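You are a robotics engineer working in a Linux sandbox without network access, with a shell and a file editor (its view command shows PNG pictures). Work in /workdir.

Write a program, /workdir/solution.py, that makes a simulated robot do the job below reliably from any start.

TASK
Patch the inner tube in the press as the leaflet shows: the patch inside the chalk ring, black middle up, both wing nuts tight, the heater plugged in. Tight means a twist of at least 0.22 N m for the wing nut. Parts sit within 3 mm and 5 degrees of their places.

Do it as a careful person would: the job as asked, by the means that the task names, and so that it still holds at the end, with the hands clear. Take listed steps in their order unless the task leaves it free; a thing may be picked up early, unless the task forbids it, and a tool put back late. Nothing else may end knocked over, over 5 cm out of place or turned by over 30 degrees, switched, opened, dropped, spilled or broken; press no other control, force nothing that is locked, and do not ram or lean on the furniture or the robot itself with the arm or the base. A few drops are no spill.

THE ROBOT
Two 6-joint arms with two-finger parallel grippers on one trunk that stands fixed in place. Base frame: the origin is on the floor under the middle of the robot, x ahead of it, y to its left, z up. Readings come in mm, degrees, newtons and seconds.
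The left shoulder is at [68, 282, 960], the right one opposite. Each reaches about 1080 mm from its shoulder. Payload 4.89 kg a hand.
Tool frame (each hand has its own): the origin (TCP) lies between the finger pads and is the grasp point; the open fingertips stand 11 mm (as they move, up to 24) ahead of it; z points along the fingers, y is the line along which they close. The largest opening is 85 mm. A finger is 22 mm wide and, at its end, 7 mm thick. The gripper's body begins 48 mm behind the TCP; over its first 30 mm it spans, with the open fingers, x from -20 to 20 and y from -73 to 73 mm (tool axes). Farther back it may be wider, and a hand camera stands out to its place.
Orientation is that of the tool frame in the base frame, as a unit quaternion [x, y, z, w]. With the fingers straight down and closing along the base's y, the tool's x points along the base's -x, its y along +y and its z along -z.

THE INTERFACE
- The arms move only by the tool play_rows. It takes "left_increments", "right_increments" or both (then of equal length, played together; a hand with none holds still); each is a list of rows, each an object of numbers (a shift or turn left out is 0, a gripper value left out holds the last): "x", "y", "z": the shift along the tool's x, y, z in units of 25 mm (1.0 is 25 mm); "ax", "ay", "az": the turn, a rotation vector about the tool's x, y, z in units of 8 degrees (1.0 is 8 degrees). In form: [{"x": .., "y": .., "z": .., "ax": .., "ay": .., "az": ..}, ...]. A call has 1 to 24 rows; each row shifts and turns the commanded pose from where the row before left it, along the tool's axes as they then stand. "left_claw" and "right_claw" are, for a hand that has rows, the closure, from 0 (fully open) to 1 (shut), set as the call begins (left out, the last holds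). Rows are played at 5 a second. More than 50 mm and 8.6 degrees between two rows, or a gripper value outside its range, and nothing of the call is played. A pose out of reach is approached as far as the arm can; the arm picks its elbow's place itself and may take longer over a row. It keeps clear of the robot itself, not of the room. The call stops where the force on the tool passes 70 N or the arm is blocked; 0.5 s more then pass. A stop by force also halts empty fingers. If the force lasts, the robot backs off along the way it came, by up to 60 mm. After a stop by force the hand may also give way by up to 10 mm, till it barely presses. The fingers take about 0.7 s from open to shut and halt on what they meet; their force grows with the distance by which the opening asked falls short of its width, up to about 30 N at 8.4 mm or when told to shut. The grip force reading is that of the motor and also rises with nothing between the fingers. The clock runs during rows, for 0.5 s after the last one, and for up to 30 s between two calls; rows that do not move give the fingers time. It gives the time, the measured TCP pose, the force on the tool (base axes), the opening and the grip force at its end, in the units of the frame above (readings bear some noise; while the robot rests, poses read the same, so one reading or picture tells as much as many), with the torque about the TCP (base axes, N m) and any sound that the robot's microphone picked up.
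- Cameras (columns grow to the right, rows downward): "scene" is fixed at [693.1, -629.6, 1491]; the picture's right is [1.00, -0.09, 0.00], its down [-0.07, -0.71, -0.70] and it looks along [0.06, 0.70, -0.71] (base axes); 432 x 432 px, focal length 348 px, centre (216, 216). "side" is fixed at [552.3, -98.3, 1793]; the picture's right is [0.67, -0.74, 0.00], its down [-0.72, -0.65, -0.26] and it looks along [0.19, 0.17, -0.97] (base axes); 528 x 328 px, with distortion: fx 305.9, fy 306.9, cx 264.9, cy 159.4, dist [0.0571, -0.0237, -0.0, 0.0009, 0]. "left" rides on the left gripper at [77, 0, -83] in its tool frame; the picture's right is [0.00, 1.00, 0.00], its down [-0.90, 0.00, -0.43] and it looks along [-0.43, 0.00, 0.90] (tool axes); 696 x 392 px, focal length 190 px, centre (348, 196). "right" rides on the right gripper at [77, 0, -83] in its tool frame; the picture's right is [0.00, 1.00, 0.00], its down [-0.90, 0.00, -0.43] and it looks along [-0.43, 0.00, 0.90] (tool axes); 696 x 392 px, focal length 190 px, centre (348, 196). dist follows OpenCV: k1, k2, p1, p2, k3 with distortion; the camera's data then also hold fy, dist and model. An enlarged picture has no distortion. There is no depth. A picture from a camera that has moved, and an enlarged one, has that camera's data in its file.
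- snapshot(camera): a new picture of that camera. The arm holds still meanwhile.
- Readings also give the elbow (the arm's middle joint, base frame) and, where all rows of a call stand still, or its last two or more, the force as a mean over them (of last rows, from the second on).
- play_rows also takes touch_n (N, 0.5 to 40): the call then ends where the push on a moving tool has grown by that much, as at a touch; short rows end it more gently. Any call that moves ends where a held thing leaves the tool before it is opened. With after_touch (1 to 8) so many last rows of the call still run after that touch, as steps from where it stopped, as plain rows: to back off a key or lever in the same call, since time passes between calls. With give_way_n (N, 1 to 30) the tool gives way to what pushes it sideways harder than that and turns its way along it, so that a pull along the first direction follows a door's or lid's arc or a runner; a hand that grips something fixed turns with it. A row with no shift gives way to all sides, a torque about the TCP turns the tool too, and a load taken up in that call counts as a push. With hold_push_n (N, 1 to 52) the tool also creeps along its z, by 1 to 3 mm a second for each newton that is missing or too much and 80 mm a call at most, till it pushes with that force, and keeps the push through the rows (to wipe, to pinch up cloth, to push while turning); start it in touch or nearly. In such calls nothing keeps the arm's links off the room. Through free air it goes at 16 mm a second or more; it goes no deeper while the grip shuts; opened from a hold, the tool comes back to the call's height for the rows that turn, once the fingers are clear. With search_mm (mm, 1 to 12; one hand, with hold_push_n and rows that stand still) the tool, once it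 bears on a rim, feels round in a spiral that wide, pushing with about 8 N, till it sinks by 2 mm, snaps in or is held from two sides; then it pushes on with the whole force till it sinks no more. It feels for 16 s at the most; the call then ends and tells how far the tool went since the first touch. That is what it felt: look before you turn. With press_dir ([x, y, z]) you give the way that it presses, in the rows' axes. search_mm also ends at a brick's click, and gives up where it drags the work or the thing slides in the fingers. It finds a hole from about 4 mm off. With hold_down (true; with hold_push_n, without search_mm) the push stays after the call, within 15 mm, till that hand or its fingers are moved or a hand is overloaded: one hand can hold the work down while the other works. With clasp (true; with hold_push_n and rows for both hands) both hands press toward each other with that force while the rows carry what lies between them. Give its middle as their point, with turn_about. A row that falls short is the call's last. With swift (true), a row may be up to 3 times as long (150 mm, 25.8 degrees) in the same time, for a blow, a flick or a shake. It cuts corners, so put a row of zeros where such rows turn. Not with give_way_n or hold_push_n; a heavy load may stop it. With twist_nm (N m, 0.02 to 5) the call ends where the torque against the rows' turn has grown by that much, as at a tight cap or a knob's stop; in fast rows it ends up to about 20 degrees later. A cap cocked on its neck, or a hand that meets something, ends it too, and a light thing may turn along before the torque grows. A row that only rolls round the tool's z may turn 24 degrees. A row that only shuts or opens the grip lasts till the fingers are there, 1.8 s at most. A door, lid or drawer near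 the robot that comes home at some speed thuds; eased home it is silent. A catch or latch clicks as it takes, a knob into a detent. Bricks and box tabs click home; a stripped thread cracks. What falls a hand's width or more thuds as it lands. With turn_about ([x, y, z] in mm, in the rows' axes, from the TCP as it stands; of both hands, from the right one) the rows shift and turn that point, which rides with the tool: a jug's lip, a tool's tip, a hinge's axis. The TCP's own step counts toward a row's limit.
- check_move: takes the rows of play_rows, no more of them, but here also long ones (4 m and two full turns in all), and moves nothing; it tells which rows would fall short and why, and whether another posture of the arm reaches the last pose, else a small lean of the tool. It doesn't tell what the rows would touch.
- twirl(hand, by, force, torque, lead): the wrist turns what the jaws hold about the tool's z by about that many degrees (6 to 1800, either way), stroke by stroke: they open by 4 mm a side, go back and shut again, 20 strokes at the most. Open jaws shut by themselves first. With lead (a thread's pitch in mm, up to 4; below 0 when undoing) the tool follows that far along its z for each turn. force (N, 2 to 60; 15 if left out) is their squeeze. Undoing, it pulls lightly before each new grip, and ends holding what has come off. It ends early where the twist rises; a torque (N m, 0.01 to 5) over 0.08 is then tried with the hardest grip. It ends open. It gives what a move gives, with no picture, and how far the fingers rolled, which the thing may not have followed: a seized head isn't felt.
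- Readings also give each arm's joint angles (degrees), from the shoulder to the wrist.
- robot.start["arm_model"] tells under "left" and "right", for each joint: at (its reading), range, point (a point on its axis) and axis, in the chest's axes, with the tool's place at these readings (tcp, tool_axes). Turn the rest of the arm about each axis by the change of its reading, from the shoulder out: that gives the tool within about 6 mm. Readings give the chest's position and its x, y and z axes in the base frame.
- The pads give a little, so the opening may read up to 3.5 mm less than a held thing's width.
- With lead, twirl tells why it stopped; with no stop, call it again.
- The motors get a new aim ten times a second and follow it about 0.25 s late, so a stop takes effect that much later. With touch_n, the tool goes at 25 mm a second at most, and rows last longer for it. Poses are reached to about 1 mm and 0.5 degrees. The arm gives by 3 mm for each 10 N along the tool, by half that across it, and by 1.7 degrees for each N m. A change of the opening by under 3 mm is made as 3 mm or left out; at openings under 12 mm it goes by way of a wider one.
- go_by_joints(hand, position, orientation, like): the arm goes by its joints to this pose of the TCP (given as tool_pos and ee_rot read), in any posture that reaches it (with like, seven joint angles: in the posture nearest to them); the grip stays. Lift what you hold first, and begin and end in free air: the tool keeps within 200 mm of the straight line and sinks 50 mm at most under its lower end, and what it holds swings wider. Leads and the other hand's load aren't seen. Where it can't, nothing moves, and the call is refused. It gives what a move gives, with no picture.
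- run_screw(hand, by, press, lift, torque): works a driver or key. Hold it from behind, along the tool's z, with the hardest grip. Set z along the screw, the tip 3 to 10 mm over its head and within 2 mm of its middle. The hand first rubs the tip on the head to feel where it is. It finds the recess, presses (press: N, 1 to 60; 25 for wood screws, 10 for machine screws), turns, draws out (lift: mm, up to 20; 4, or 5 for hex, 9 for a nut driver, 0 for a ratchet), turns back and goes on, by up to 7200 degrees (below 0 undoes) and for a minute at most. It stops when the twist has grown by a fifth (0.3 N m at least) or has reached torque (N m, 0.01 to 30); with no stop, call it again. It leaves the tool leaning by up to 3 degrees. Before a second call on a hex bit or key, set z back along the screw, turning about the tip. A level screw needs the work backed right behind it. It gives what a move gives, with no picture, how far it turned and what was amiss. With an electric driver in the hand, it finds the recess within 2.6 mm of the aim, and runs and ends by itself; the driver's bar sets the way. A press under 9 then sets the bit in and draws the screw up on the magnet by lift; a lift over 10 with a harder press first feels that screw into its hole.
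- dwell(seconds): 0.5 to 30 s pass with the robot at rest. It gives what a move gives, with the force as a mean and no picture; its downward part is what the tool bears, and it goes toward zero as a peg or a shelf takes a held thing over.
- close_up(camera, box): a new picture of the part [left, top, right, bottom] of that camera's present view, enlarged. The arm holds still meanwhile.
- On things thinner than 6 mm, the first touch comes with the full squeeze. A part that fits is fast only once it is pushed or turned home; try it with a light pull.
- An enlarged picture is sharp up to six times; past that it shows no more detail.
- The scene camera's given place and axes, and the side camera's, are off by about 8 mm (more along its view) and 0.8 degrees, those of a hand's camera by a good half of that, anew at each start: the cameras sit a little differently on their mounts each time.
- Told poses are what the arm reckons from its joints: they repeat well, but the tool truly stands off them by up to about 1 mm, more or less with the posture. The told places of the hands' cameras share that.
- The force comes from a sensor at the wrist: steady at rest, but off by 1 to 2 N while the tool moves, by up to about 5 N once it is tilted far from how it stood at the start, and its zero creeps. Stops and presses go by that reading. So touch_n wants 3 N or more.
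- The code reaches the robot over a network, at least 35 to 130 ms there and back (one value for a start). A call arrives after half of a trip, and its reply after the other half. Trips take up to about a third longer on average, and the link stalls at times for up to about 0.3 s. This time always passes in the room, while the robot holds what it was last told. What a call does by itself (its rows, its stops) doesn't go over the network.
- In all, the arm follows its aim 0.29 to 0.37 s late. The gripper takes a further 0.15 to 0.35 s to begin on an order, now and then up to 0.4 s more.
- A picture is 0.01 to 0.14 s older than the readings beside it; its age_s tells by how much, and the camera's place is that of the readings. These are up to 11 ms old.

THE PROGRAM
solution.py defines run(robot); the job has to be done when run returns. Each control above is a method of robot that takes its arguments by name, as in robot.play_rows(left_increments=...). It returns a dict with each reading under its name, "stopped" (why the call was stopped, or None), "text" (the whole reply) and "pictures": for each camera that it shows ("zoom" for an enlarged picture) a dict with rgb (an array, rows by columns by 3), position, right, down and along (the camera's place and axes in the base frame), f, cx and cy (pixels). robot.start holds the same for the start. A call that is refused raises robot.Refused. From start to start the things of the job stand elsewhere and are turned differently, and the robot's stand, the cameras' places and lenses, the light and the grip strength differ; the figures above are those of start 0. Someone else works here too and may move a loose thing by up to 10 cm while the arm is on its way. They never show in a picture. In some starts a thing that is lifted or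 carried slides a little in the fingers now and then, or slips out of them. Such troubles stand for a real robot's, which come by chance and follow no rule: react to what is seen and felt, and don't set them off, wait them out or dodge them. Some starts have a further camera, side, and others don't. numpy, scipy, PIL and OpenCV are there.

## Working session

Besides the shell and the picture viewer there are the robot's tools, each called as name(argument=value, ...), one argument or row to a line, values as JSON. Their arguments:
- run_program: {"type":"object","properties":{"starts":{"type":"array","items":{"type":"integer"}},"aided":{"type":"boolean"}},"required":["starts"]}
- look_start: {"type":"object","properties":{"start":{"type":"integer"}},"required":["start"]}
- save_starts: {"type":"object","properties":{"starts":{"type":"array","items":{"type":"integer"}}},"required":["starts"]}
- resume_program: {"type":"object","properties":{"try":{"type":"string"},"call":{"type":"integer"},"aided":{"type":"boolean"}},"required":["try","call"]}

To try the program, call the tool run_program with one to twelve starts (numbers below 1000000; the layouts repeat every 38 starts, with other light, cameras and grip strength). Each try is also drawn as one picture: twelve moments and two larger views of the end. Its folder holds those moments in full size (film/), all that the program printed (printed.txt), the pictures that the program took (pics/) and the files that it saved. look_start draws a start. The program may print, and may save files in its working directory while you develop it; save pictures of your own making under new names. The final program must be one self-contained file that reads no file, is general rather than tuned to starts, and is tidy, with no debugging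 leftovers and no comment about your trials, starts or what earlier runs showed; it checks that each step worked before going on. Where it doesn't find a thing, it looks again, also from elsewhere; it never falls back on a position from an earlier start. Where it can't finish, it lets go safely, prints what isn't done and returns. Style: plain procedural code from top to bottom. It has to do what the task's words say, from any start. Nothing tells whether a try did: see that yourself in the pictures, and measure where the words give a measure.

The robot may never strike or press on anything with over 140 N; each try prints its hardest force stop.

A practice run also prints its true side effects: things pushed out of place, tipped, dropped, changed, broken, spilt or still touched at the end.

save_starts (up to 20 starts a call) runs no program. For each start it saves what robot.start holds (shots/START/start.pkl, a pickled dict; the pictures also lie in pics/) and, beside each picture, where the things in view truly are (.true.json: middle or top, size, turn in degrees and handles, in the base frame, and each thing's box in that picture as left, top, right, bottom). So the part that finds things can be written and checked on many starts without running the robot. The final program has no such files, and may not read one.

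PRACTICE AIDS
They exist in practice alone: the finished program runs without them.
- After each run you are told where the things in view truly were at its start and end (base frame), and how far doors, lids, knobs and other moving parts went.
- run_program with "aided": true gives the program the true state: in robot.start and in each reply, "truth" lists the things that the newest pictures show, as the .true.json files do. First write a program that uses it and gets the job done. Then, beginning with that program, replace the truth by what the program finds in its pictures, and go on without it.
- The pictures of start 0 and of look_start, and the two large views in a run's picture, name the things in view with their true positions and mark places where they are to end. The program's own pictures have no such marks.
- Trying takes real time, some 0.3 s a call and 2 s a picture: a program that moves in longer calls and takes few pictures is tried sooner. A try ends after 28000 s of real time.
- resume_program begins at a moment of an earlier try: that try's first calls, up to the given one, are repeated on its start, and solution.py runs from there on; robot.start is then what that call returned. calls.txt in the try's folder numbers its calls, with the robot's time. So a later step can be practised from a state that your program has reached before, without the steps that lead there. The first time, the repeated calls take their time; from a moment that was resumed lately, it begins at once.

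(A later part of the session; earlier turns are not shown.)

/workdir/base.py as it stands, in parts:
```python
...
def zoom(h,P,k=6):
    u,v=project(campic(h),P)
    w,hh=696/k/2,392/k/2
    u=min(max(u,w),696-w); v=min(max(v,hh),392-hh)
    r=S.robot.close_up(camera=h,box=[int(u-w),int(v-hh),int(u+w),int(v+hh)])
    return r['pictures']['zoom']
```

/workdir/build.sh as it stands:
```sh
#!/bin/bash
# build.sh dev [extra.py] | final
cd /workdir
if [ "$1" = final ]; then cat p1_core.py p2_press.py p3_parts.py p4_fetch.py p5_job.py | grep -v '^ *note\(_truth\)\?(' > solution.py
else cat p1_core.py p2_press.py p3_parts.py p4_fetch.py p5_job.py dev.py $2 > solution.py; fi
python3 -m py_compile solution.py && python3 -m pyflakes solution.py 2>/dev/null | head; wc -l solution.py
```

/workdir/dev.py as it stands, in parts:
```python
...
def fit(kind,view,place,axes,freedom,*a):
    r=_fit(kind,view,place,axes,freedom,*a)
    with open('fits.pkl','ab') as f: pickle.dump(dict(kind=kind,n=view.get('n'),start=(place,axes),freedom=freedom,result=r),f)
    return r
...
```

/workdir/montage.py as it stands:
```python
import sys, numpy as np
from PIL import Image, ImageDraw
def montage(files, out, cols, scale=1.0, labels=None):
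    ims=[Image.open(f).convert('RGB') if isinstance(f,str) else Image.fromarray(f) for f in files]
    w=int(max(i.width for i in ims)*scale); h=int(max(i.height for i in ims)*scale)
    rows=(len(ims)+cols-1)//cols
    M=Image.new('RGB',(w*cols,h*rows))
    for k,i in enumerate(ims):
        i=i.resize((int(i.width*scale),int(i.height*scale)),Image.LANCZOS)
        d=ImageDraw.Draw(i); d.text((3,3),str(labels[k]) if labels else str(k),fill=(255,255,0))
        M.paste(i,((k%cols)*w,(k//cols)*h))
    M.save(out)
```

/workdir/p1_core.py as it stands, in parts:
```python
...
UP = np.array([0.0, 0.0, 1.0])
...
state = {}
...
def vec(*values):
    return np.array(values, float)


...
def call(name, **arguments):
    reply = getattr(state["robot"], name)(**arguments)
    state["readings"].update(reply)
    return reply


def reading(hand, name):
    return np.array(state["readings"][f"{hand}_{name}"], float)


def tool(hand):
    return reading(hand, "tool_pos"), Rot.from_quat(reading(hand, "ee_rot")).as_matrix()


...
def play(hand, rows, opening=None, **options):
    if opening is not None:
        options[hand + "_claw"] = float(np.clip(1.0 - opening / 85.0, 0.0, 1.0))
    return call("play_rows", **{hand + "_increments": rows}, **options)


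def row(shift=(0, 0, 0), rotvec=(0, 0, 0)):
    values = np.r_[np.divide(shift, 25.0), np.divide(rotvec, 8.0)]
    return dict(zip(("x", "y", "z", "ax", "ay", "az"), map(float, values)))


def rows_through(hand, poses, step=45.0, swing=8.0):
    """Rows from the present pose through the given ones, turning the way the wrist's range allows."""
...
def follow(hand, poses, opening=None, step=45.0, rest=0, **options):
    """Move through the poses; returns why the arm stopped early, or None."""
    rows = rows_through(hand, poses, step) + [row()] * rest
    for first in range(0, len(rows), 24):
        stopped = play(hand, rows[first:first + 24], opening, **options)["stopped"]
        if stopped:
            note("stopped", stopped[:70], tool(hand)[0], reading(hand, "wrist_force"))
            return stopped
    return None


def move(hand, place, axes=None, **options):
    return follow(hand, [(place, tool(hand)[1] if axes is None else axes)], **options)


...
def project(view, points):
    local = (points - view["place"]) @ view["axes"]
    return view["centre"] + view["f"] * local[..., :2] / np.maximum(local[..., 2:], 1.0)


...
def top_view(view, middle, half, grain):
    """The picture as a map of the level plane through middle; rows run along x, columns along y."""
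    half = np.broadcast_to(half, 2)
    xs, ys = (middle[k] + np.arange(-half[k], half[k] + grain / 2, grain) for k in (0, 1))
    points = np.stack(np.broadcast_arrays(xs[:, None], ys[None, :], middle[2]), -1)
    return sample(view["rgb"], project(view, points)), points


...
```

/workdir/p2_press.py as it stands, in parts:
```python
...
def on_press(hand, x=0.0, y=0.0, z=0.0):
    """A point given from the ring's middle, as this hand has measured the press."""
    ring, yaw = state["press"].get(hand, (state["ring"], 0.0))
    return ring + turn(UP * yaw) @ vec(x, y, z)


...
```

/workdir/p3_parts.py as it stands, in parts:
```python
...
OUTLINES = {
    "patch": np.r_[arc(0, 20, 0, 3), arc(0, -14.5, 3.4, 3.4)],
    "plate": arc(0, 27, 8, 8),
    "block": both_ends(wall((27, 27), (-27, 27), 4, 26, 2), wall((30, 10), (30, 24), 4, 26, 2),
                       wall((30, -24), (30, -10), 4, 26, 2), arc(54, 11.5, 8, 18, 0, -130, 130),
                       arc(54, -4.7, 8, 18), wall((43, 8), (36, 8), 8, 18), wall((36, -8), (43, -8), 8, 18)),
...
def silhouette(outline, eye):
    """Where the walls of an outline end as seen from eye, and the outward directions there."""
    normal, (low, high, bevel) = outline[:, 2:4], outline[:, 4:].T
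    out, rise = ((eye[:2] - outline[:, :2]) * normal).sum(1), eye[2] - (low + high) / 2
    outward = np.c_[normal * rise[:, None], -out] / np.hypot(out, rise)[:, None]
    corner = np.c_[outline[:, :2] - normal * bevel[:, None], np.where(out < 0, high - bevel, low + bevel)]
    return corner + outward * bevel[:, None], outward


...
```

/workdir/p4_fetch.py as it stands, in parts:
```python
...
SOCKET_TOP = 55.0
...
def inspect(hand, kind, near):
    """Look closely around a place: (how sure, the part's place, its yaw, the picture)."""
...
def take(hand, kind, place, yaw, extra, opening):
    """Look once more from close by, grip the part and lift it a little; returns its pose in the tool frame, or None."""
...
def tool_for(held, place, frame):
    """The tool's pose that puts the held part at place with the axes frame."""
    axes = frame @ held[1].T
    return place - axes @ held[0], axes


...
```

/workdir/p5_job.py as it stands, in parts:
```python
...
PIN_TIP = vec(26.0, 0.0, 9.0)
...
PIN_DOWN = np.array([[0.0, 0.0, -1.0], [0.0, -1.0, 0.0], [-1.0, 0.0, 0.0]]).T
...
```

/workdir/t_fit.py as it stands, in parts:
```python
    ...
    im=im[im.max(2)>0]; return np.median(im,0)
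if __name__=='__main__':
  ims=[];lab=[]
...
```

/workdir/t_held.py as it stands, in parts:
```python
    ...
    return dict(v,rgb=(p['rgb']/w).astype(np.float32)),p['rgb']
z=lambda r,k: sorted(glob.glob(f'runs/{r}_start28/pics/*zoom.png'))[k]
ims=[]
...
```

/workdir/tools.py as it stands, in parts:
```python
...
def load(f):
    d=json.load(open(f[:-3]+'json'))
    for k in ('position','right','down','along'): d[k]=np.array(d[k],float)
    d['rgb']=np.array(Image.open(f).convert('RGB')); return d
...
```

```bash
cd /workdir && grep -v " stroke \| likely " runs/023_start28/log.txt | cut -c1-170 | sed 's/the force on the tool changed by as much as was asked/touch/; s/; the commanded p.* \[\([0-9]\)/ [\1/' | head -190
```

```text
4 #4 press 0.27 [722.1 36.0 755.1] ([690.9 32.0 780.1] 23.51)
24 #15 calibrate right (5 5 5 5 5) [0.05 3.8 -4.0 0.26 -0.11 0.49 690.0 35.2 780.0 -0.51] [0.12 0.27 0.53]
24 #15 STEP patch
27 #17 inspect patch 0.88 1.00 [537.3 110.0 760.0] 7.65
27 #17 inspect patch 0.11 0.08 [508.0 92.6 760.0] 0.18
27 #17 inspect patch 0.85 0.00 [544.7 111.0 740.0] 13.85
27 #17 inspect patch 0.12 0.08 [515.0 90.9 740.0] 0.11
27 #17 grasp patch ((0.36 30 54.00) (0.41 15 54.00) (0.41 45 54.00))
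30 #19 hover patch 1.00 [537.3 109.6 760.0] [0.05 -0.44 -0.00] 8.79
36 #23 gripped patch 39.70 [5.3] [0.08 0.03 0.50] [-0.40 -0.10 0.00]
39 #25   SOUND heard: thud
39 #25 stopped stopped in row 9 (right hand): the held thing left the tool; the comma [644.7 56.5 905.5] [-0.70 0.00 0.00]
41 #27 inspect patch 0.72 0.73 [591.9 80.9 760.0] 16.94
41 #27 inspect patch 0.10 0.07 [613.2 56.3 760.0] -0.21
41 #27 inspect patch 0.82 0.76 [593.9 83.0 740.0] -7.68
41 #27 inspect patch 0.10 0.06 [614.6 55.7 740.0] -0.28
41 #27 grasp patch ((0.44 15 54.00) (0.49 0 54.00) (0.52 90 54.00))
43 #29 hover patch 1.00 [593.4 82.0 740.0] [-0.42 -0.99 -0.00] 9.25
52 #35 gripped patch 40.00 [7.0] [0.25 0.52 0.10] [-0.10 -0.10 0.30]
56 #38 held patch 1.00 40.00 [1.40 -0.31 -1.39] [-0.52 0.05 0.03]
60 #43   truth patch [-2.02 -0.21 1.50] yaw -114.00 tilt 0
62 #44 stopped stopped in row 7 (right hand): the force on the tool changed by as muc [688.7 36.0 802.6] [-0.70 -0.30 0.70]
62 #44 lowered patch -1.18 [-0.70 -0.30 0.70]
65 #47 placed patch 1.00 [-1.81 0.66 -0.00] 9.75
65 #48   truth patch [-2.02 0.79 -0.50] yaw -115.00 tilt 0
67 #50 hover patch 1.00 [688.0 36.0 780.0] [-0.26 0.09 -0.00] 9.84
74 #56 gripped patch 40.00 [6.5] [0.65 0.03 0.10] [-0.30 -0.40 0.60]
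76 #58 held patch 1.00 40.00 [1.06 -0.11 -1.81] [-0.01 0.11 -0.00]
76 #60   truth patch [-1.02 -0.21 2.50] yaw -115.00 tilt 0
79 #61 stopped stopped in row 8 (right hand): the force on the tool changed by as muc [689.8 35.7 802.3] [-0.10 -0.20 0.80]
79 #61 lowered patch -1.91 [-0.10 -0.20 0.80]
82 #64 placed patch 1.00 [-1.28 0.34 -0.00] 9.58
82 #65   truth patch [-1.02 -0.21 -0.50] yaw -115.00 tilt 0
84 #67 hover patch 1.00 [688.8 35.4 780.0] [0.05 -0.12 -0.00] 9.83
89 #70 gripped patch 40.00 [6.6] [0.21 0.36 0.00] [-0.20 0.10 0.30]
90 #72 held patch 1.00 40.00 [1.10 -0.07 -1.85] [0.06 0.25 -0.01]
92 #75   truth patch [-1.02 -0.21 1.50] yaw -116.00 tilt 0
94 #76 stopped stopped in row 8 (right hand): the force on the tool changed by as muc [688.8 35.5 802.3] [0.00 -0.50 0.70]
94 #76 lowered patch -1.85 [0.00 -0.50 0.70]
97 #79 placed patch 1.00 [-1.16 0.26 -0.00] 9.36
97 #80   truth patch [-1.02 -0.21 -0.50] yaw -116.00 tilt 0
97 #80 STEP plate
100 #82 inspect plate 0.94 1.00 [587.2 -30.1 740.0] 11.59
100 #82 inspect plate 0.40 0.18 [641.9 -121.5 740.0] 1.24
100 #82 grasp plate ((0.36 15 68.00) (0.40 0 68.00) (0.45 345 68.00))
102 #84 hover plate 0.91 [587.3 -30.2 740.0] [0.07 -0.15 -0.00] 13.52
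109 #87 gripped plate 53.60 [18.9] [-0.41 0.13 -0.75] [-0.40 0.40 0.10]
113 #90 held plate 0.69 53.60 [1.22 -0.42 -4.7] [-0.00 -7.9 0.01]
114 #92   truth plate [-0.02 -0.21 0.00] yaw -47.00 tilt 0
117 #93 stopped stopped in row 8 (right hand): the force on the tool changed by as muc [689.5 35.2 803.5] [-0.80 0.30 0.60]
117 #93 lowered plate -0.40 [-0.80 0.30 0.60]
120 #96 placed plate 1.00 [-1.29 -0.48 -0.00] 10.99
120 #97   truth plate [-0.02 -0.21 0.00] yaw -47.00 tilt 0
122 #99 hover plate 1.00 [688.8 34.8 783.0] [0.07 0.01 -0.00] 10.72
130 #105 gripped plate 53.60 [19.4] [-0.50 -0.15 0.25] [-0.30 0.20 0.20]
131 #107 held plate 0.75 53.60 [2.16 -0.26 -5.0] [-0.07 -7.7 -0.01]
132 #109   truth plate [0.98 -0.21 0.00] yaw -47.00 tilt 0
134 #110 stopped stopped in row 8 (right hand): the force on the tool changed by as muc [689.4 35.3 804.7] [-0.10 0.10 0.00]
134 #110 lowered plate -0.20 [-0.10 0.10 0.00]
138 #113 placed plate 1.00 [0.06 -0.16 -0.00] 10.56
138 #114   truth plate [0.98 -0.21 0.00] yaw -47.00 tilt 0
138 #114 STEP block
142 #116 inspect block 0.85 0.85 [566.9 292.6 740.0] 44.10
142 #116 inspect block 0.22 0.12 [620.1 312.8 740.0] -0.55
142 #116 grasp block ((0.38 0 68.00) (0.72 0 61.00) (50.97 180 68.00))
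145 #118 hover block 0.83 [567.2 292.3 740.0] [0.36 -0.31 -0.00] 0.04
154 #124 gripped block 54.10 [31.7] [-0.24 -0.27 -0.35] [-0.90 -1.00 0.50]
159 #127 held block 0.78 54.10 [0.35 -0.26 -1.68] [0.09 -1.00 -0.22]
163 #132   truth block [-0.02 0.79 1.30] yaw -90.00 tilt 1
168 #133 stopped stopped in row 20 (right hand): the force on the tool changed by as mu [689.5 35.7 817.2] [-0.50 0.10 -2.10]
168 #133 lowered block -1.29 [-0.50 0.10 -2.10]
171 #136 placed block 0.70 [-1.19 0.26 -0.00] -0.50
171 #137   truth block [-1.02 0.79 0.00] yaw -90.00 tilt 0
171 #137 STEP bar
175 #139 inspect bar 0.82 0.95 [702.9 -272.1 740.0] -71.30
175 #139 inspect bar 0.37 0.40 [688.2 -228.6 740.0] -71.36
175 #139 grasp bar ((0.60 0 52.00) (0.72 180 52.00) (0.96 0 45.00))
179 #141 hover bar 0.89 [702.6 -272.2 740.0] [-0.28 -0.03 -0.00] 0.02
188 #147 gripped bar 38.10 [31.5] [0.15 0.08 0.64] [-1.10 -0.30 -0.30]
194 #150 held bar 0.89 38.10 [0.67 -0.41 -1.40] [-0.21 -0.21 -0.12]
198 #155   truth bar [-0.02 -0.21 0.30] yaw 90.00 tilt 1
201 #156 stopped stopped in row 12 (right hand): the force on the tool changed by as mu [689.5 35.8 842.0] [-0.20 -0.50 -1.70]
201 #156 lowered bar -1.51 [-0.20 -0.50 -1.70]
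204 #159 placed bar 0.72 [-0.24 0.40 -0.00] -0.38
204 #160   truth bar [-0.02 -0.21 0.00] yaw 90.00 tilt 0
204 #160 STEP wing nuts
207 #162 inspect nut 0.79 0.84 [617.6 -150.1 740.0] 4.51
207 #162 inspect nut 0.69 0.84 [639.0 -100.5 740.0] -95.74
207 #162 grasp nut ((0.88 0 31.00) (1.13 13 31.00) (1.24 0 24.00))
210 #164 hover nut 0.94 [617.9 -150.7 740.0] [0.31 -0.62 -0.00] -0.03
218 #170 gripped nut 16.80 [32.1] [0.31 -0.15 0.12] [-0.30 -0.30 0.20]
223 #173 held nut 0.61 16.80 [1.26 -0.32 -1.83] [-0.01 -4.3 -0.02]
226 #177   truth nut [-0.03 0.30 2.90] yaw 7.00 tilt 4
228 #178 stopped stopped in row 5 (right hand): the force on the tool changed by as muc [636.9 37.1 865.4] [-0.30 0.00 1.40]
228 #178 lowered nut 1.28 [-0.30 0.00 1.40]
322 #220 inspect nut 0.63 0.81 [639.6 -100.5 740.0] 84.34
322 #220 inspect nut 0.33 0.15 [627.9 -40.8 740.0] -56.55
322 #220 grasp nut ((0.63 0 31.00) (0.78 180 31.00) (0.97 13 31.00))
326 #222 hover nut 0.95 [638.8 -100.2 740.0] [-0.70 0.28 -0.00] 0.07
331 #225 gripped nut 16.80 [31.6] [-0.25 -0.13 0.32] [0.40 0.20 0.40]
337 #228 held nut 0.79 16.80 [0.99 -0.27 -1.99] [0.00 -4.0 -0.03]
339 #231   truth nut [-0.02 0.27 1.90] yaw -180.00 tilt 4
341 #232 stopped stopped in row 5 (right hand): the force on the tool changed by as muc [745.6 35.0 861.9] [0.90 -0.10 0.00]
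341 #232 lowered nut -2.60 [0.90 -0.10 0.00]
436 #274   truth nut [-0.02 0.27 0.00] yaw 137.00 tilt 0
446 #280   truth nut [-0.03 -0.70 0.00] yaw -71.00 tilt 0
468 #296 tighten 1 45 0.36 0.00 16.80 [0.30 0.30 0.30] None
499 #319 tighten -1 90 0.47 0.05 17.30 [3.3 -2.20 0.20] None
510 #325 tighten 1 5 0.50 0.02 16.80 [-0.60 0.90 0.90] None
512 #327 STEP plug
517 #329 inspect plug 0.77 1.00 [833.5 -61.7 740.0] 86.01
517 #329 inspect plug 0.77 0.39 [828.6 -56.4 740.0] 176.30
517 #329 inspect plug 0.38 0.33 [927.7 25.7 740.0] -97.74
517 #329 inspect plug 0.38 0.00 [921.0 26.2 740.0] 0.00
517 #329 grasp plug ((0.95 180 32.00) (1.49 180 25.00))
523 #331 hover plug 0.87 [833.0 -61.8 740.0] [-0.58 -0.12 -0.00] -0.08
531 #337 gripped plug 17.90 [31.5] [-0.08 -0.82 0.57] [-0.70 1.20 -0.60]
540 #342 held plug 0.67 17.90 [-0.13 0.47 -0.84] [-0.03 -0.01 -0.11]
543 #347   truth plug [-2.02 0.29 -1.00] yaw -1.00 tilt 26
546 #348 stopped stopped in row 10 (right hand): the force on the tool changed by as mu [672.5 44.1 867.4] [-2.70 1.10 -1.10]
548 #349 feel [0.00 7.5 0.00] -8.02 [-0.84 0.86 -7.9] [-4.2 1.50 2.70]
552 #355   truth plug [-2.02 -0.21 -0.11] yaw -1.00 tilt 26
554 #356 stopped stopped in row 3 (right hand): the force on the tool changed by as muc [672.5 35.8 872.1] [-1.40 -0.20 -1.00]
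555 #357 feel [0.00 0.00 -7.9] 4.75 [-0.39 0.15 4.9] [-3.6 -1.40 3.1]
559 #363   truth plug [-1.52 -0.21 -2.11] yaw -1.00 tilt 26
561 #364 stopped stopped in row 6 (right hand): the force on the tool changed by as muc [669.9 35.9 867.2] [-0.40 0.50 -0.50]
563 #365 feel [-2.50 0.00 -7.9] -0.33 [-1.02 -0.12 -0.13] [-4.0 -1.00 3.6]
567 #371   truth plug [-2.52 0.79 0.89] yaw -1.00 tilt 27
568 #372 stopped stopped in row 3 (right hand): the force on the tool changed by as muc [677.2 35.5 874.2] [-0.20 -0.10 -1.60]
570 #373 feel [2.50 0.00 -7.9] 6.80 [2.21 -0.48 6.9] [-0.80 0.10 3.3]
574 #379   truth plug [-2.02 0.79 -0.11] yaw 0.00 tilt 27
576 #380 stopped stopped in row 7 (right hand): the force on the tool changed by as muc [668.5 36.2 866.8] [-0.30 -0.10 0.00]
578 #381 feel [-5.0 0.00 -7.9] -0.55 [0.47 0.47 -0.59] [-0.40 -0.50 3.1]
582 #387   truth plug [-2.02 0.79 0.89] yaw -1.00 tilt 28
584 #388 stopped stopped in row 2 (right hand): the force on the tool changed by as muc [679.4 35.6 873.7] [-0.30 0.60 -1.50]
585 #389 feel [5.0 0.00 -7.9] 6.21 [0.94 -0.31 6.3] [-1.00 -0.10 2.60]
590 #395   truth plug [-2.52 0.79 -1.11] yaw -1.00 tilt 28
592 #396 stopped stopped in row 7 (right hand): the force on the tool changed by as muc [665.7 35.8 866.7] [0.60 -0.10 0.00]
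593 #397 feel [-7.5 0.00 -7.9] -0.65 [-0.01 -0.05 -0.62] [0.50 -0.20 2.80]
598 #403   truth plug [-2.52 -0.21 -0.11] yaw -1.00 tilt 30
599 #404 stopped stopped in row 3 (right hand): the force on the tool changed by as muc [680.8 35.9 873.4] [0.40 -0.20 0.10]
600 #405 feel [7.5 0.00 -7.9] 5.90 [-0.34 -0.12 5.9] [-0.60 -0.70 2.80]
604 #409   truth plug [107.0 -58.2 -110.0] yaw -54.00 tilt 89
607 #411 inspect plug 0.13 0.00 [640.0 -12.8 740.0] -80.00
607 #411 inspect plug 0.13 0.00 [640.0 -12.8 740.0] 10.00
607 #411 inspect plug 0.10 0.00 [639.0 -24.8 740.0] 70.00
607 #411 inspect plug 0.10 0.00 [639.0 -24.8 740.0] 160.00
609 #413 inspect plug 0.20 0.00 [644.0 -4.8 740.0] -50.00
609 #413 inspect plug 0.20 0.00 [644.0 -4.8 740.0] 40.00
609 #413 inspect plug 0.15 0.00 [646.0 -16.8 740.0] -10.00
609 #413 inspect plug 0.15 0.00 [646.0 -16.8 740.0] 80.00
612 #415 inspect plug 0.87 1.00 [796.3 -23.2 740.0] 69.45
612 #415 inspect plug 0.87 0.37 [789.8 -26.1 740.0] 159.34
612 #415 inspect plug 0.35 0.35 [801.3 -10.1 740.0] 68.69
612 #415 inspect plug 0.35 0.41 [793.8 -16.5 740.0] 157.17
612 #415 grasp plug ((11.04 180 32.00) (11.40 180 25.00))
619 #418 hover plug 0.87 [796.0 -23.4 740.0] [-0.28 -0.19 -0.00] 0.19
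625 #421 gripped plug 18.40 [31.4] [0.40 -0.54 -0.43] [-0.10 1.00 -0.60]
634 #426 held plug 0.83 17.90 [2.58 0.62 -6.3] [-0.04 -0.01 -0.09]
638 #431   truth plug [-6.0 1.29 3.0] yaw 0.00 tilt 1
640 #432 stopped stopped in row 9 (right hand): the force on the tool changed by as muc [668.5 43.2 874.5] [0.80 0.70 -0.70]
641 #433 feel [0.00 7.5 0.00] -3.14 [-0.56 -0.02 -3.1] [0.10 -0.10 3.1]
646 #439   truth plug [-5.0 -0.21 3.1] yaw 0.00 tilt 1
648 #440 stopped stopped in row 7 (right hand): the force on the tool changed by as muc [668.8 36.0 874.5] [0.10 0.40 -0.50]
649 #441 feel [0.00 0.00 -3.1] 0.14 [0.12 -0.01 0.19] [0.00 -0.20 3.2]
654 #447   truth plug [-6.5 0.79 2.10] yaw 0.00 tilt 1
656 #448 stopped stopped in row 7 (right hand): the force on the tool changed by as muc [666.2 35.9 874.4] [-0.10 0.20 0.00]
657 #449 feel [-2.50 0.00 -3.1] -0.18 [-0.36 0.03 -0.10] [-0.20 -0.10 3.5]
662 #455   truth plug [-6.5 0.79 3.1] yaw 0.00 tilt 1
663 #456 stopped stopped in row 6 (right hand): the force on the tool changed by as muc [671.4 36.4 874.4] [0.20 0.30 -0.20]
665 #457 feel [2.50 0.00 -3.1] -0.10 [0.05 0.77 -0.15] [0.20 -0.30 3.2]
668 #461   truth plug [-6.0 -0.21 3.1] yaw 0.00 tilt 1
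669 #462 stopped stopped in row 6 (right hand): the force on the tool changed by as muc [663.6 35.5 874.1] [0.10 0.50 -1.20]
671 #463 feel [-5.0 0.00 -3.1] -0.38 [-0.09 -0.40 -0.26] [-0.30 -0.20 3.0]
673 #467   truth plug [-7.0 0.79 3.1] yaw 0.00 tilt 1
676 #468 stopped stopped in row 7 (right hand): the force on the tool changed by as muc [674.9 35.7 872.7] [2.70 1.60 -1.30]
677 #469 feel [5.0 0.00 -3.1] -1.70 [1.22 -0.14 -1.71] [3.5 -0.60 0.70]
681 #475   truth plug [-6.5 0.79 3.1] yaw 0.00 tilt 0
684 #476 stopped stopped in row 10 (right hand): the force on the tool changed by as mu [661.2 36.5 866.5] [-0.40 0.00 -0.30]
686 #477 feel [-7.5 0.00 -3.1] -7.99 [-0.15 0.83 -7.9] [-1.40 1.50 3.4]
692 #483   truth plug [-6.0 0.79 5.1] yaw 0.00 tilt 17
695 #484 stopped stopped in row 9 (right hand): the force on the tool changed by as muc [674.4 36.1 875.9] [-0.50 0.00 0.10]
696 #485 feel [0.00 0.00 -3.1] -3.96 [0.00 0.17 -3.9] [-1.00 -0.70 3.2]
696 #485 push 3.93 [-1.60 -1.20 4.2] [0.02 -0.02 0.01] None
698 #486 push 4.99 [-3.3 -1.10 5.3] [-0.02 0.16 0.00] None
699 #487 push 5.23 [-4.6 -0.90 6.3] [-0.01 0.18 0.00] None
700 #488 push 5.39 [-4.4 -2.50 8.6] [-0.05 0.20 0.00] None
701 #489 push 5.36 [-5.3 -1.30 10.3] [0.00 0.17 0.01] None
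703 #490 push 5.30 [-3.7 -0.20 11.2] [-0.01 0.10 0.01] None
704 #491 push 5.27 [-4.2 -0.70 14.9] [0.00 0.13 0.01] None
```

```bash
cd /workdir && cat > rv.py <<'EOF'
"""offline access to a run's views and fits"""
import glob,pickle,json,sys,os
import numpy as np,cv2
from PIL import Image
from montage import montage
exec(open('p1_core.py').read()+open('p2_press.py').read()+open('p3_parts.py').read()+open('p4_fetch.py').read()+open('p5_job.py').read())
np.set_printoptions(precision=2,suppress=True,linewidth=200)
def note(*a): pass
def many(f):
    out=[]
    if not os.path.exists(f): return out
    with open(f,'rb') as h:
        while True:
            try: out.append(pickle.load(h))
            except EOFError: return out
class Run:
    def __init__(s,tag):
        s.d=glob.glob('runs/'+tag.replace('_','_start') if '_start' not in tag else 'runs/'+tag)[0]
        s.meta=many(s.d+'/views.pkl'); s.fits=many(s.d+'/fits.pkl'); s.files=sorted(glob.glob(s.d+'/pics/*zoom.png'),key=lambda f:int(os.path.basename(f).split('_')[0]))
        s.idx={m['n']:k for k,m in enumerate(s.meta)}
    def raw(s,n): return np.array(Image.open(s.files[s.idx[n]]).convert('RGB'))
    def view(s,n):
        m=s.meta[s.idx[n]]; return dict(m,rgb=(s.raw(n)/m['grey']).astype(np.float32))
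    def overlay(s,n,kind=None,pose=None,size=300):
        v=s.view(n); im=s.raw(n)
        if pose is None:
            F=[f for f in s.fits if f['n']==n]
            if not F: return cv2.resize(im,(size*696//392,size))[:,size*152//392:][:,:size].copy()
            f=max(F,key=lambda f:f['result'][0]); kind=f['kind']; pose=f['result'][1:]
        p,A=pose; px=project(v,p+silhouette(OUTLINES[kind],(v['place']-p)@A)[0]@A.T)
        mid=(px.max(0)+px.min(0))/2; h=max((px.max(0)-px.min(0)).max()/2*1.25,60); sc=size/2/h
        im=cv2.warpAffine(im,np.array([[sc,0,size/2-(mid[0]-.5)*sc],[0,sc,size/2-(mid[1]-.5)*sc]]),(size,size))
        for a in (px-mid)*sc+size/2: cv2.circle(im,tuple(int(c*16) for c in a),14,(0,255,0),-1,shift=4)
        return im
if __name__=='__main__':
    ims=[];lab=[];raw=False
    for a in sys.argv[1:]:
        if a=='raw': raw=True
        elif '_' in a: R=Run(a); t=a
        else: ims.append(R.raw(int(a)) if raw else R.overlay(int(a))); lab.append(t+' '+a)
    montage(ims,'m1.png',min(len(ims),2 if raw else 4),0.8 if raw else 1.0,lab)
EOF
python3 - <<'EOF'
import re
s=open('/workdir/p1_core.py').read()
s=s.replace('note("stopped", stopped[:70],','note("stopped", "touch" if "changed by as much" in stopped else stopped[:90],')
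open('/workdir/p1_core.py','w').write(s)
EOF
grep -h "calibrate" runs/023_*/log.txt; grep "plug\|stopped\|SOUND" runs/023_start0/log.txt | sed -n '/STEP plug/,$p' | grep -v "inspect\|likely" | cut -c1-150 | head -30; echo; sed -n '/STEP wing/,$p' runs/023_start9/log.txt | grep -v "stroke\|likely" | cut -c1-150| head -50; python3 rv.py raw 023_28 331 342 418 426
```

```text
25 #15 calibrate right (5 5 5 5 5) [1.89 0.57 0.48 -0.42 -0.17 0.34 791.1 -15.0 780.4 -0.18] [0.08 0.16 0.46]
74 #46 calibrate left (5 5 5 5 5) [1.40 -2.38 7.6 0.28 -0.14 0.15 791.9 -14.2 780.7 -0.06] [0.12 0.32 0.60]
24 #15 calibrate right (5 5 5 5 5) [0.05 3.8 -4.0 0.26 -0.11 0.49 690.0 35.2 780.0 -0.51] [0.12 0.27 0.53]
23 #15 calibrate right (5 5 5 5 5) [1.33 -4.2 -4.0 -0.51 0.17 0.26 739.9 -64.8 780.2 -0.18] [0.08 0.16 0.33]
525 #308 STEP plug
530 #310 grasp plug ((1.10 180 32.00) (1.86 180 25.00))
536 #312 hover plug 0.87 [939.8 -130.8 740.4] [-1.13 -0.26 -0.00] -1.57
544 #318 gripped plug 17.90 [29.8] [-0.43 -0.16 -0.12] [-1.50 -2.30 -0.30]
554 #323 held plug 0.87 17.90 [2.89 0.21 -7.0] [-0.02 -0.03 -0.00]
555 #325   truth plug [-8.1 0.51 1.62] yaw -1.00 tilt 1
558 #326 stopped stopped in row 8 (right hand): the force on the tool changed by as muc [768.7 -7.4 875.5] [1.60 -1.00 0.00]
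564 #333   truth plug [-8.1 0.01 2.21] yaw -1.00 tilt 1
566 #334 stopped stopped in row 7 (right hand): the force on the tool changed by as muc [768.8 -14.8 875.5] [1.90 -0.20 -0.40]
572 #341   truth plug [-8.6 1.01 2.21] yaw -1.00 tilt 1
574 #342 stopped stopped in row 7 (right hand): the force on the tool changed by as muc [766.2 -14.5 875.4] [1.90 -0.60 0.20]
581 #349   truth plug [-8.6 0.01 2.21] yaw -1.00 tilt 1
582 #350 stopped stopped in row 6 (right hand): the force on the tool changed by as muc [771.0 -14.9 875.3] [1.30 0.30 0.20]
589 #357   truth plug [-8.1 1.01 2.21] yaw 0.00 tilt 1
591 #358 stopped stopped in row 8 (right hand): the force on the tool changed by as muc [763.9 -14.3 874.4] [1.90 -0.10 -1.10]
598 #365   truth plug [-8.1 0.01 3.2] yaw 0.00 tilt 12
600 #366 stopped stopped in row 8 (right hand): the force on the tool changed by as muc [771.8 -14.8 876.6] [0.90 0.40 0.40]
631 #390   truth plug [-11.1 2.01 -8.4] yaw 0.00 tilt 11
637 #394   truth plug [119.9 -105.0 -107.4] yaw -38.00 tilt 83
645 #400 grasp plug ((1.86 180 32.00) (2.29 180 25.00))
652 #403 hover plug 0.41 [913.3 -119.8 740.4] [0.97 -0.50 -0.00] -4.02
660 #407 gripped plug 18.40 [29.7] [0.37 -0.22 0.08] [-1.20 -1.30 0.00]
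669 #412 held plug 0.83 18.40 [2.63 -0.02 -6.0] [0.00 -0.01 -0.12]
673 #417   truth plug [-10.1 1.51 3.6] yaw -1.00 tilt 14
676 #418 stopped stopped in row 10 (right hand): the force on the tool changed by as mu [769.9 -8.0 873.3] [2.50 0.70 0.80]
682 #425   truth plug [-11.1 0.01 4.0] yaw -1.00 tilt 14
684 #426 stopped stopped in row 6 (right hand): the force on the tool changed by as muc [768.8 -15.1 873.0] [2.10 -0.10 0.00]
690 #433   truth plug [-10.6 0.01 2.99] yaw -1.00 tilt 14
692 #434 stopped stopped in row 7 (right hand): the force on the tool changed by as muc [767.6 -14.7 873.4] [1.80 0.20 0.50]
699 #441   truth plug [-10.6 1.01 2.99] yaw -1.00 tilt 14

179 #131 STEP wing nuts
182 #133 inspect nut 0.35 0.26 [515.8 -361.0 740.2] -74.18
182 #133 inspect nut 0.33 0.21 [562.8 -198.3 740.2] 38.99
185 #135 inspect nut 0.79 0.87 [563.4 -114.1 740.2] 18.70
185 #135 inspect nut 0.50 0.27 [483.5 -255.3 740.2] -20.99
185 #135 grasp nut ((0.58 0 31.00) (0.82 -13 31.00) (0.94 0 24.00))
187 #137 hover nut 0.95 [563.1 -114.2 740.2] [-0.29 -0.05 -0.00] 0.25
196 #143 gripped nut 16.80 [28.1] [-0.19 -0.02 -1.23] [0.60 -0.40 0.40]
200 #146 held nut 0.79 16.80 [1.30 0.23 -2.02] [-0.27 -2.31 -0.49]
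203 #150   truth nut [0.10 -0.41 1.66] yaw -180.00 tilt 3
205 #151 stopped stopped in row 5 (right hand): the force on the tool changed by as muc [686.1 -64.9 860.6] [0.90 -0.20 0.40]
205 #151 lowered nut -2.66 [0.90 -0.20 0.40]
301 #198 inspect nut 0.41 0.26 [858.7 -187.8 740.2] 83.09
301 #198 inspect nut 0.40 0.26 [890.6 -269.3 740.2] -15.34
303 #200 inspect nut 0.40 0.19 [891.1 -271.0 740.2] -16.75
303 #200 inspect nut 0.38 0.21 [970.7 -212.0 740.2] -91.23
317 #208 inspect nut 0.35 0.18 [439.8 -333.1 740.2] -61.28
317 #208 inspect nut 0.35 0.10 [505.5 -312.6 740.2] 65.92
320 #210 inspect nut 0.39 0.13 [674.8 14.4 740.2] 67.39
320 #210 inspect nut 0.30 0.27 [740.9 65.4 740.2] 79.45
324 #212 inspect nut 0.53 0.19 [613.1 -570.2 740.2] 20.02
324 #212 inspect nut 0.52 0.15 [676.0 -570.1 740.2] -23.46
339 #220 inspect nut 0.54 0.27 [743.0 -569.4 740.2] 21.98
339 #220 inspect nut 0.52 0.27 [710.9 -568.7 740.2] -18.09
342 #222 inspect nut 0.51 0.16 [495.6 -315.9 740.2] -19.31
342 #222 inspect nut 0.48 0.16 [481.7 -316.9 740.2] -22.26
345 #224 inspect nut 0.53 0.23 [712.1 -534.9 740.2] 20.22
345 #224 inspect nut 0.52 0.19 [678.5 -534.3 740.2] -20.33
359 #232 inspect nut 0.43 0.13 [496.0 -317.7 740.2] -22.59
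359 #232 inspect nut 0.39 0.26 [443.2 -336.7 740.2] -61.21
362 #234 inspect nut 0.48 0.39 [739.1 -478.4 740.2] -22.16
362 #234 inspect nut 0.47 0.26 [674.5 -478.3 740.2] -14.74
362 #234 grasp nut ((12.09 0 24.00) (12.37 13 24.00) (12.48 0 31.00))
364 #236 hover nut 0.26 [738.5 -476.1 740.2] [-0.68 2.28 0.00] -6.60
373 #242 gripped nut 0.00 [23.2] [0.15 0.32 -0.73] [0.40 -0.30 0.30]
378 #246 inspect nut 0.53 0.23 [710.1 -478.1 740.2] 19.57
378 #246 inspect nut 0.52 0.31 [727.8 -478.1 740.2] -21.42
381 #248 inspect nut 0.42 0.23 [895.3 -271.2 740.2] -7.80
381 #248 inspect nut 0.42 0.23 [858.7 -187.9 740.2] 83.17
384 #250 inspect nut 0.53 0.21 [605.0 -543.4 740.2] 20.22
384 #250 inspect nut 0.50 0.18 [628.8 -543.4 740.2] -20.70
388 #252 inspect nut 0.40 0.29 [895.9 -271.5 740.2] -7.87
388 #252 inspect nut 0.38 0.21 [970.6 -210.8 740.2] -90.63
401 #260 inspect nut 0.52 0.15 [494.8 -311.5 740.2] -18.39
401 #260 inspect nut 0.49 0.21 [481.3 -311.6 740.2] -19.96
404 #262 inspect nut 0.42 0.21 [675.3 14.4 740.2] 64.86
404 #262 inspect nut 0.36 0.31 [741.0 65.7 740.2] 82.00
408 #264 inspect nut 0.51 0.18 [654.1 -523.2 740.2] -22.25
408 #264 inspect nut 0.50 0.18 [590.7 -523.4 740.2] 20.32
423 #272 inspect nut 0.55 0.26 [741.5 -568.1 740.2] 21.28
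```

View /workdir/m1.png

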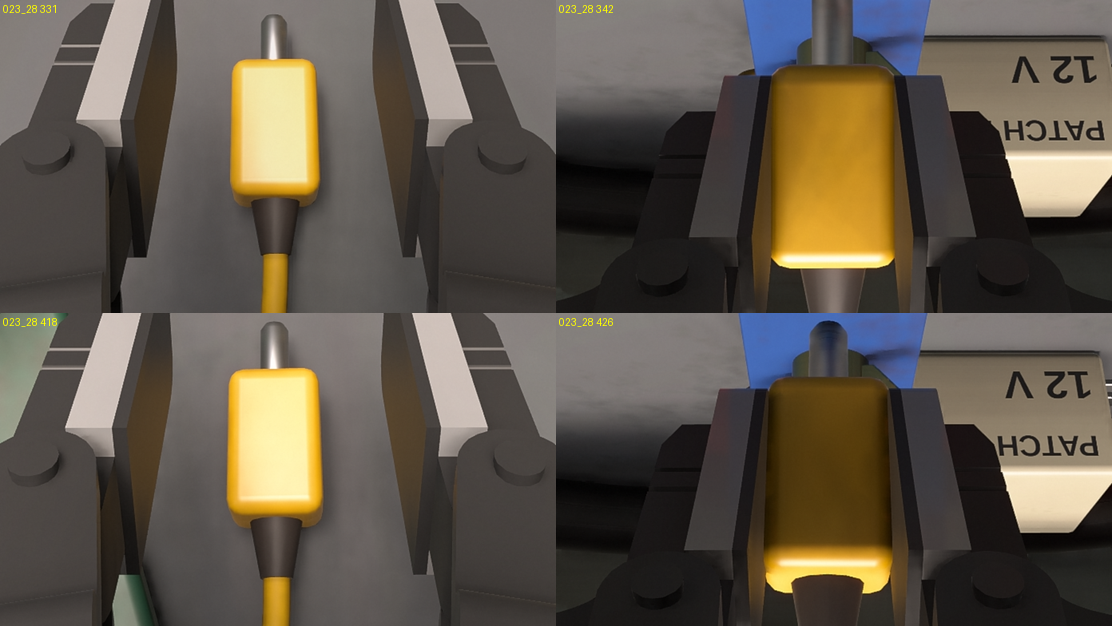

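```bash
cd /workdir && python3 - <<'EOF'
from rv import *
R=Run('023_9')
last=None
for m in R.meta[:45]:
    T=[(t['centre'],t['tilt']) for t in m['truth'] if 'wing' in t['name'] and t['centre'][1]<-150]
    if T and T!=last: print(m['n'],m['tool'][0],T); last=T
R2=Run('023_0')
ims=[]
for r,n,p in ((R,133,(557,-197,748)),):
    v=r.view(n); im,_=top_view(v,vec(*p),45,0.3); ims.append((im*110).clip(0,255).astype(np.uint8))
for n in [m['n'] for m in R.meta if 198<m['n']<300]:
    v=R.view(n); px=project(v,vec(557,-197,748))
    if 50<px[0]<640 and 40<px[1]<350 and len(ims)<4: ims.append((top_view(v,vec(557,-197,748),45,0.3)[0]*110).clip(0,255).astype(np.uint8))
montage(ims,'m1.png',4)
# scale bias of fits with free height
for tag in ('023_28','023_0','023_9'):
    R=Run(tag)
    for f in R.fits:
        if f['result'][0]>0.7 and f['freedom'][2]<0.1 and f['kind']!='plug':
            v=R.view(f['n']); q,p,A=fit(f['kind'],v,*f['result'][1:],vec(10,10,10,.01,.01,15),(1.2,1.2))
            print(f['kind'],'%d:%.1f'%(np.linalg.norm(v['place']-p),(p-f['result'][1])[2]),end='  ')
    print()
EOF
```

```text
2 [ 660.3 -250.  1160.1] [([625.0, -278.0, 750.0], 0)]
113 [ 738.2 -234.9  910.5] [([557.0, -197.0, 748.0], 90)]
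patch 256:-2.8  patch 161:-1.9  patch 256:-16.4  patch 263:-3.4  patch 179:-2.3  patch 166:-2.2  patch 156:-2.3  patch 165:-2.3  patch 157:-2.2  patch 165:-2.3  plate 278:-5.6  plate 179:-3.3  plate 164:-2.4  plate 156:-2.2  plate 166:-2.4  block 271:-0.7  block 181:-1.4  bar 270:-0.9  bar 179:-0.6  bar 167:-1.3  nut 262:3.9  nut 270:-2.6  nut 183:-1.6  nut 282:-3.0  nut 183:-1.1  
patch 246:-2.3  patch 156:-1.9  patch 161:-1.9  plate 259:-5.9  plate 268:-4.9  plate 174:-2.1  plate 160:-2.0  plate 151:-1.6  plate 160:-1.7  block 256:-1.0  block 170:-1.5  bar 264:-0.1  bar 174:-0.3  bar 163:-1.1  nut 266:-1.3  nut 275:-4.0  nut 179:-1.9  nut 265:-1.8  nut 178:-1.5  
patch 252:-3.4  patch 161:-2.0  patch 167:-2.4  patch 157:-2.3  patch 167:-2.3  plate 272:-6.9  plate 178:-2.4  plate 166:-1.8  block 266:-0.4  block 182:-1.3  bar 268:-1.6  bar 179:-0.4  bar 180:-0.7  nut 269:-1.5  nut 183:-1.7  
```

View /workdir/m1.png

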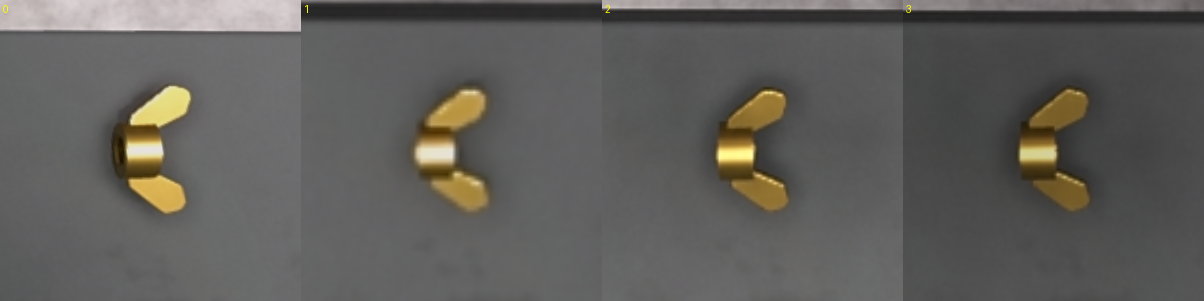

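```bash
cd /workdir && python3 - <<'EOF'
from rv import *
ims=[]
for tag,ring in (('023_28',(690,35)),('023_0',(790,-15)),('023_9',(740,-65))):
    R=Run(tag); row_=[]
    for n in (2,4):
        v=R.view(n); v['rgb']=R.raw(n).astype(np.float32)
        im,_=top_view(v,vec(*ring,740),(300,600),2.0); im=im.astype(np.uint8)
        for x in range(0,301,50): im[x,::4]=(255,255,0)
        for y in range(0,601,50): im[::4,y]=(255,255,0)
        ims.append(im)
montage(ims,'m1.png',2)
import rv
src=open('p3_parts.py').read()
for b in (0.0,0.2,0.3):
    exec(src.replace('outward * bevel[:, None], outward','outward * (bevel[:, None] - %f), outward'%b),vars(rv))
    acc={}
    for tag in ('023_28','023_0','023_9'):
        R=Run(tag)
        for f in R.fits:
            if f['kind']=='plug' or f['result'][0]<0.6: continue
            v=R.view(f['n']); d=np.linalg.norm(v['place']-f['start'][0])
            if f['freedom'][2]<0.1:
                if d<200: q,p,A=rv.fit(f['kind'],v,*f['result'][1:],vec(10,10,10,.01,.01,15),(1.2,1.2)); acc.setdefault(f['kind'],[]).append((p-f['result'][1])[2])
            else:
                q,p,A=rv.fit(f['kind'],v,*f['start'],f['freedom']); B=f['start'][1]
                acc.setdefault(f['kind']+' held',[]).append(np.r_[(B.T@(p-f['start'][0]))[[0,2]],Rot.from_matrix(B.T@A).as_rotvec(degrees=True)[1]])
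    print(b,{k:np.median(v,0).round(1) for k,v in acc.items()})
EOF
cat > exp.py <<'EOF'
def restore(robot,text):
    import base64
    state.update(pickle.loads(base64.b64decode(text))); state.update(robot=robot,readings=dict(robot.start),emptied={},survey=[])
def rel(tag):
    T=[t for t in call('snapshot',camera='right')['truth'] if 'heater plug' in t['name']]
    p,A=tool('right'); play('right',[row()]*3)
    c=np.array(T[0]['centre']) if T else p
    pin=A@state['h'][1][:,0]
    note(tag,p,'rel',A.T@(c-p),'tilt',T[0]['tilt'] if T else None,'expected',np.degrees(np.arccos(-pin[2])),reading('right','wrist_force'),reading('right','wrist_torque'))
def run(robot):
    restore(robot,STATE); h='right'
    T=[t for t in call('snapshot',camera='scene')['truth'] if 'heater plug' in t['name']][0]
    sure,place,yaw,view=inspect(h,'plug',vec(*T['centre'][:2],740))
    held=take(h,'plug',place,yaw,180,32); state['h']=held; rel('taken')
    p,A=tool(h)
    for z in (20,55,130): move(h,p+UP*z,A,step=25); rel('up')
    q,B=tool_for(held,on_press(h,z=SOCKET_TOP+12)-PIN_DOWN@PIN_TIP,PIN_DOWN)
    rows=rows_through(h,[(vec(q[0],q[1],905),B),(q,B)],25)
    for k in range(0,len(rows),4): play(h,rows[k:k+4]); rel('go')
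    for k in range(3): call('dwell',seconds=2); rel('wait')
EOF
python3 - <<'EOF'
import base64
open('/workdir/exp.py','a').write('STATE=%r\n'%base64.b64encode(open('/workdir/runs/023_start28/state_end.pkl','rb').read()))
EOF
./build.sh dev exp.py; sed -n '325,330p' runs/023_start28/calls.txt
```

```text
0.0 {'patch': np.float64(-2.3), 'patch held': array([ 1.1, -1.8,  0.2]), 'plate': np.float64(-2.2), 'plate held': array([ 1.7, -4.7, -7.7]), 'block': np.float64(-1.5), 'block held': array([ 0.3, -1.7, -0.9]), 'bar': np.float64(-0.7), 'bar held': array([ 0.7, -1.2, -0. ]), 'nut': np.float64(-1.6), 'nut held': array([ 1.3, -1.8, -4. ])}
0.2 {'patch': np.float64(-1.7), 'patch held': array([ 1. , -1.6, -0.2]), 'plate': np.float64(-1.1), 'plate held': array([ 1.3, -4. , -7.9]), 'block': np.float64(-0.6), 'block held': array([ 0.1, -1. , -0.6]), 'bar': np.float64(0.2), 'bar held': array([ 0.3, -0.4,  0.3]), 'nut': np.float64(1.9), 'nut held': array([ 0.3, -0.7, -2.1])}
0.3 {'patch': np.float64(-1.1), 'patch held': array([ 1. , -1.7, -1. ]), 'plate': np.float64(-0.6), 'plate held': array([ 1.1, -3.6, -8. ]), 'block': np.float64(-0.2), 'block held': array([-0. , -0.6, -0.4]), 'bar': np.float64(0.5), 'bar held': array([ 0.2, -0.2,  0.4]), 'nut': np.float64(3.3), 'nut held': array([ 0. , -0.1, -1.8])}
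1151 solution.py
325 510.1 s play_rows
326 511.6 s play_rows
327 512.5 s play_rows
328 516.7 s play_rows
329 516.7 s close_up
330 522.6 s play_rows
```

View /workdir/m1.png

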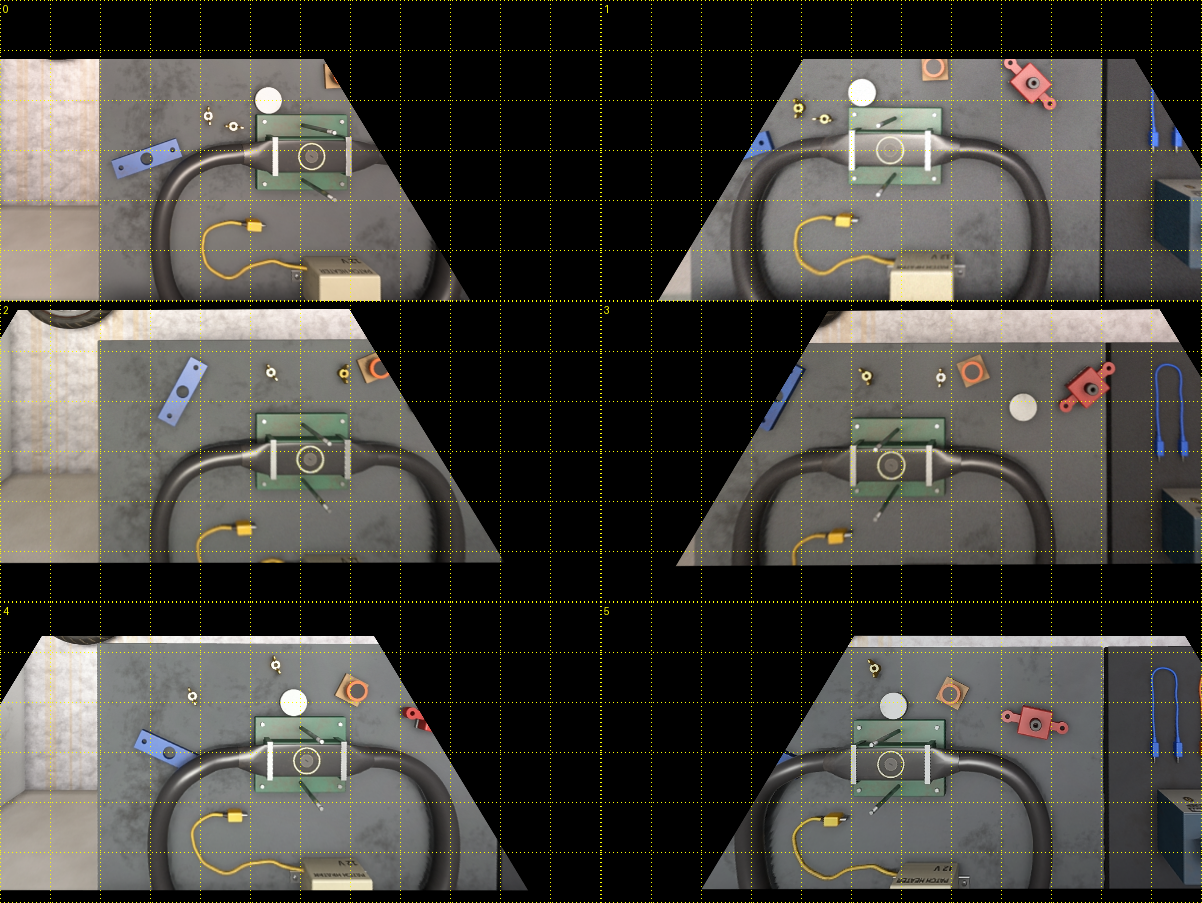

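resume_program(
  try="023_start28",
  call=327,
  aided=true,
)

```text
start 28: the program ran to its end; ended at 564 s after 46 calls; force stops 0; side effects: tp plug is still touched; picture: runs/024_start28/film.png
truly, at the start (base frame, mm): rubber patch middle [538.0, 110.0, 761.0], turned -87.0 degrees; round mould plate middle [587.0, -30.0, 744.0], turned -20.0 degrees; heater block middle [567.0, 292.0, 762.0], turned -45.0 degrees; clamp bar middle [703.0, -272.0, 745.0], turned 19.0 degrees; wing nut middle [618.0, -151.0, 750.0], turned 5.0 degrees; wing nut middle [639.0, -101.0, 750.0], turned -95.0 degrees; heater plug middle [833.0, -61.0, 749.0], turned 84.0 degrees; blue plug middle [676.0, 538.0, 746.0], turned -90.0 degrees; patch rest middle [538.0, 110.0, 750.0], turned -87.0 degrees; blue plug middle [676.0, 584.0, 746.0], turned -90.0 degrees; blue lead middle [579.0, 561.0, 743.0]; orange plug middle [676.0, 636.0, 746.0], turned -90.0 degrees
truly, at the end (base frame, mm): rubber patch middle [689.0, 35.0, 781.0], turned -116.0 degrees; round mould plate middle [692.0, 35.0, 787.0], turned -48.0 degrees; heater block middle [690.0, 36.0, 813.0], turned -90.0 degrees; clamp bar middle [690.0, 35.0, 822.0], turned 90.0 degrees; wing nut middle [636.0, 35.0, 837.0], turned -151.0 degrees; wing nut middle [744.0, 35.0, 837.0], turned 117.0 degrees; heater plug middle [690.0, 34.0, 870.0], turned -1.0 degrees; heater lead middle [825.0, 11.0, 850.0]; patch rest middle [538.0, 110.0, 750.0], turned -87.0 degrees; punctured inner tube middle [903.0, 35.0, 760.0]; blue lead middle [579.0, 561.0, 743.0]; leaflet middle [1044.0, 35.0, 1033.0], turned -90.0 degrees; blue plug middle [676.0, 538.0, 746.0], turned -90.0 degrees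; orange lead middle [579.0, 659.0, 743.0]; blue plug middle [676.0, 584.0, 746.0], turned -90.0 degrees; orange plug middle [676.0, 636.0, 746.0], turned -90.0 degrees
```

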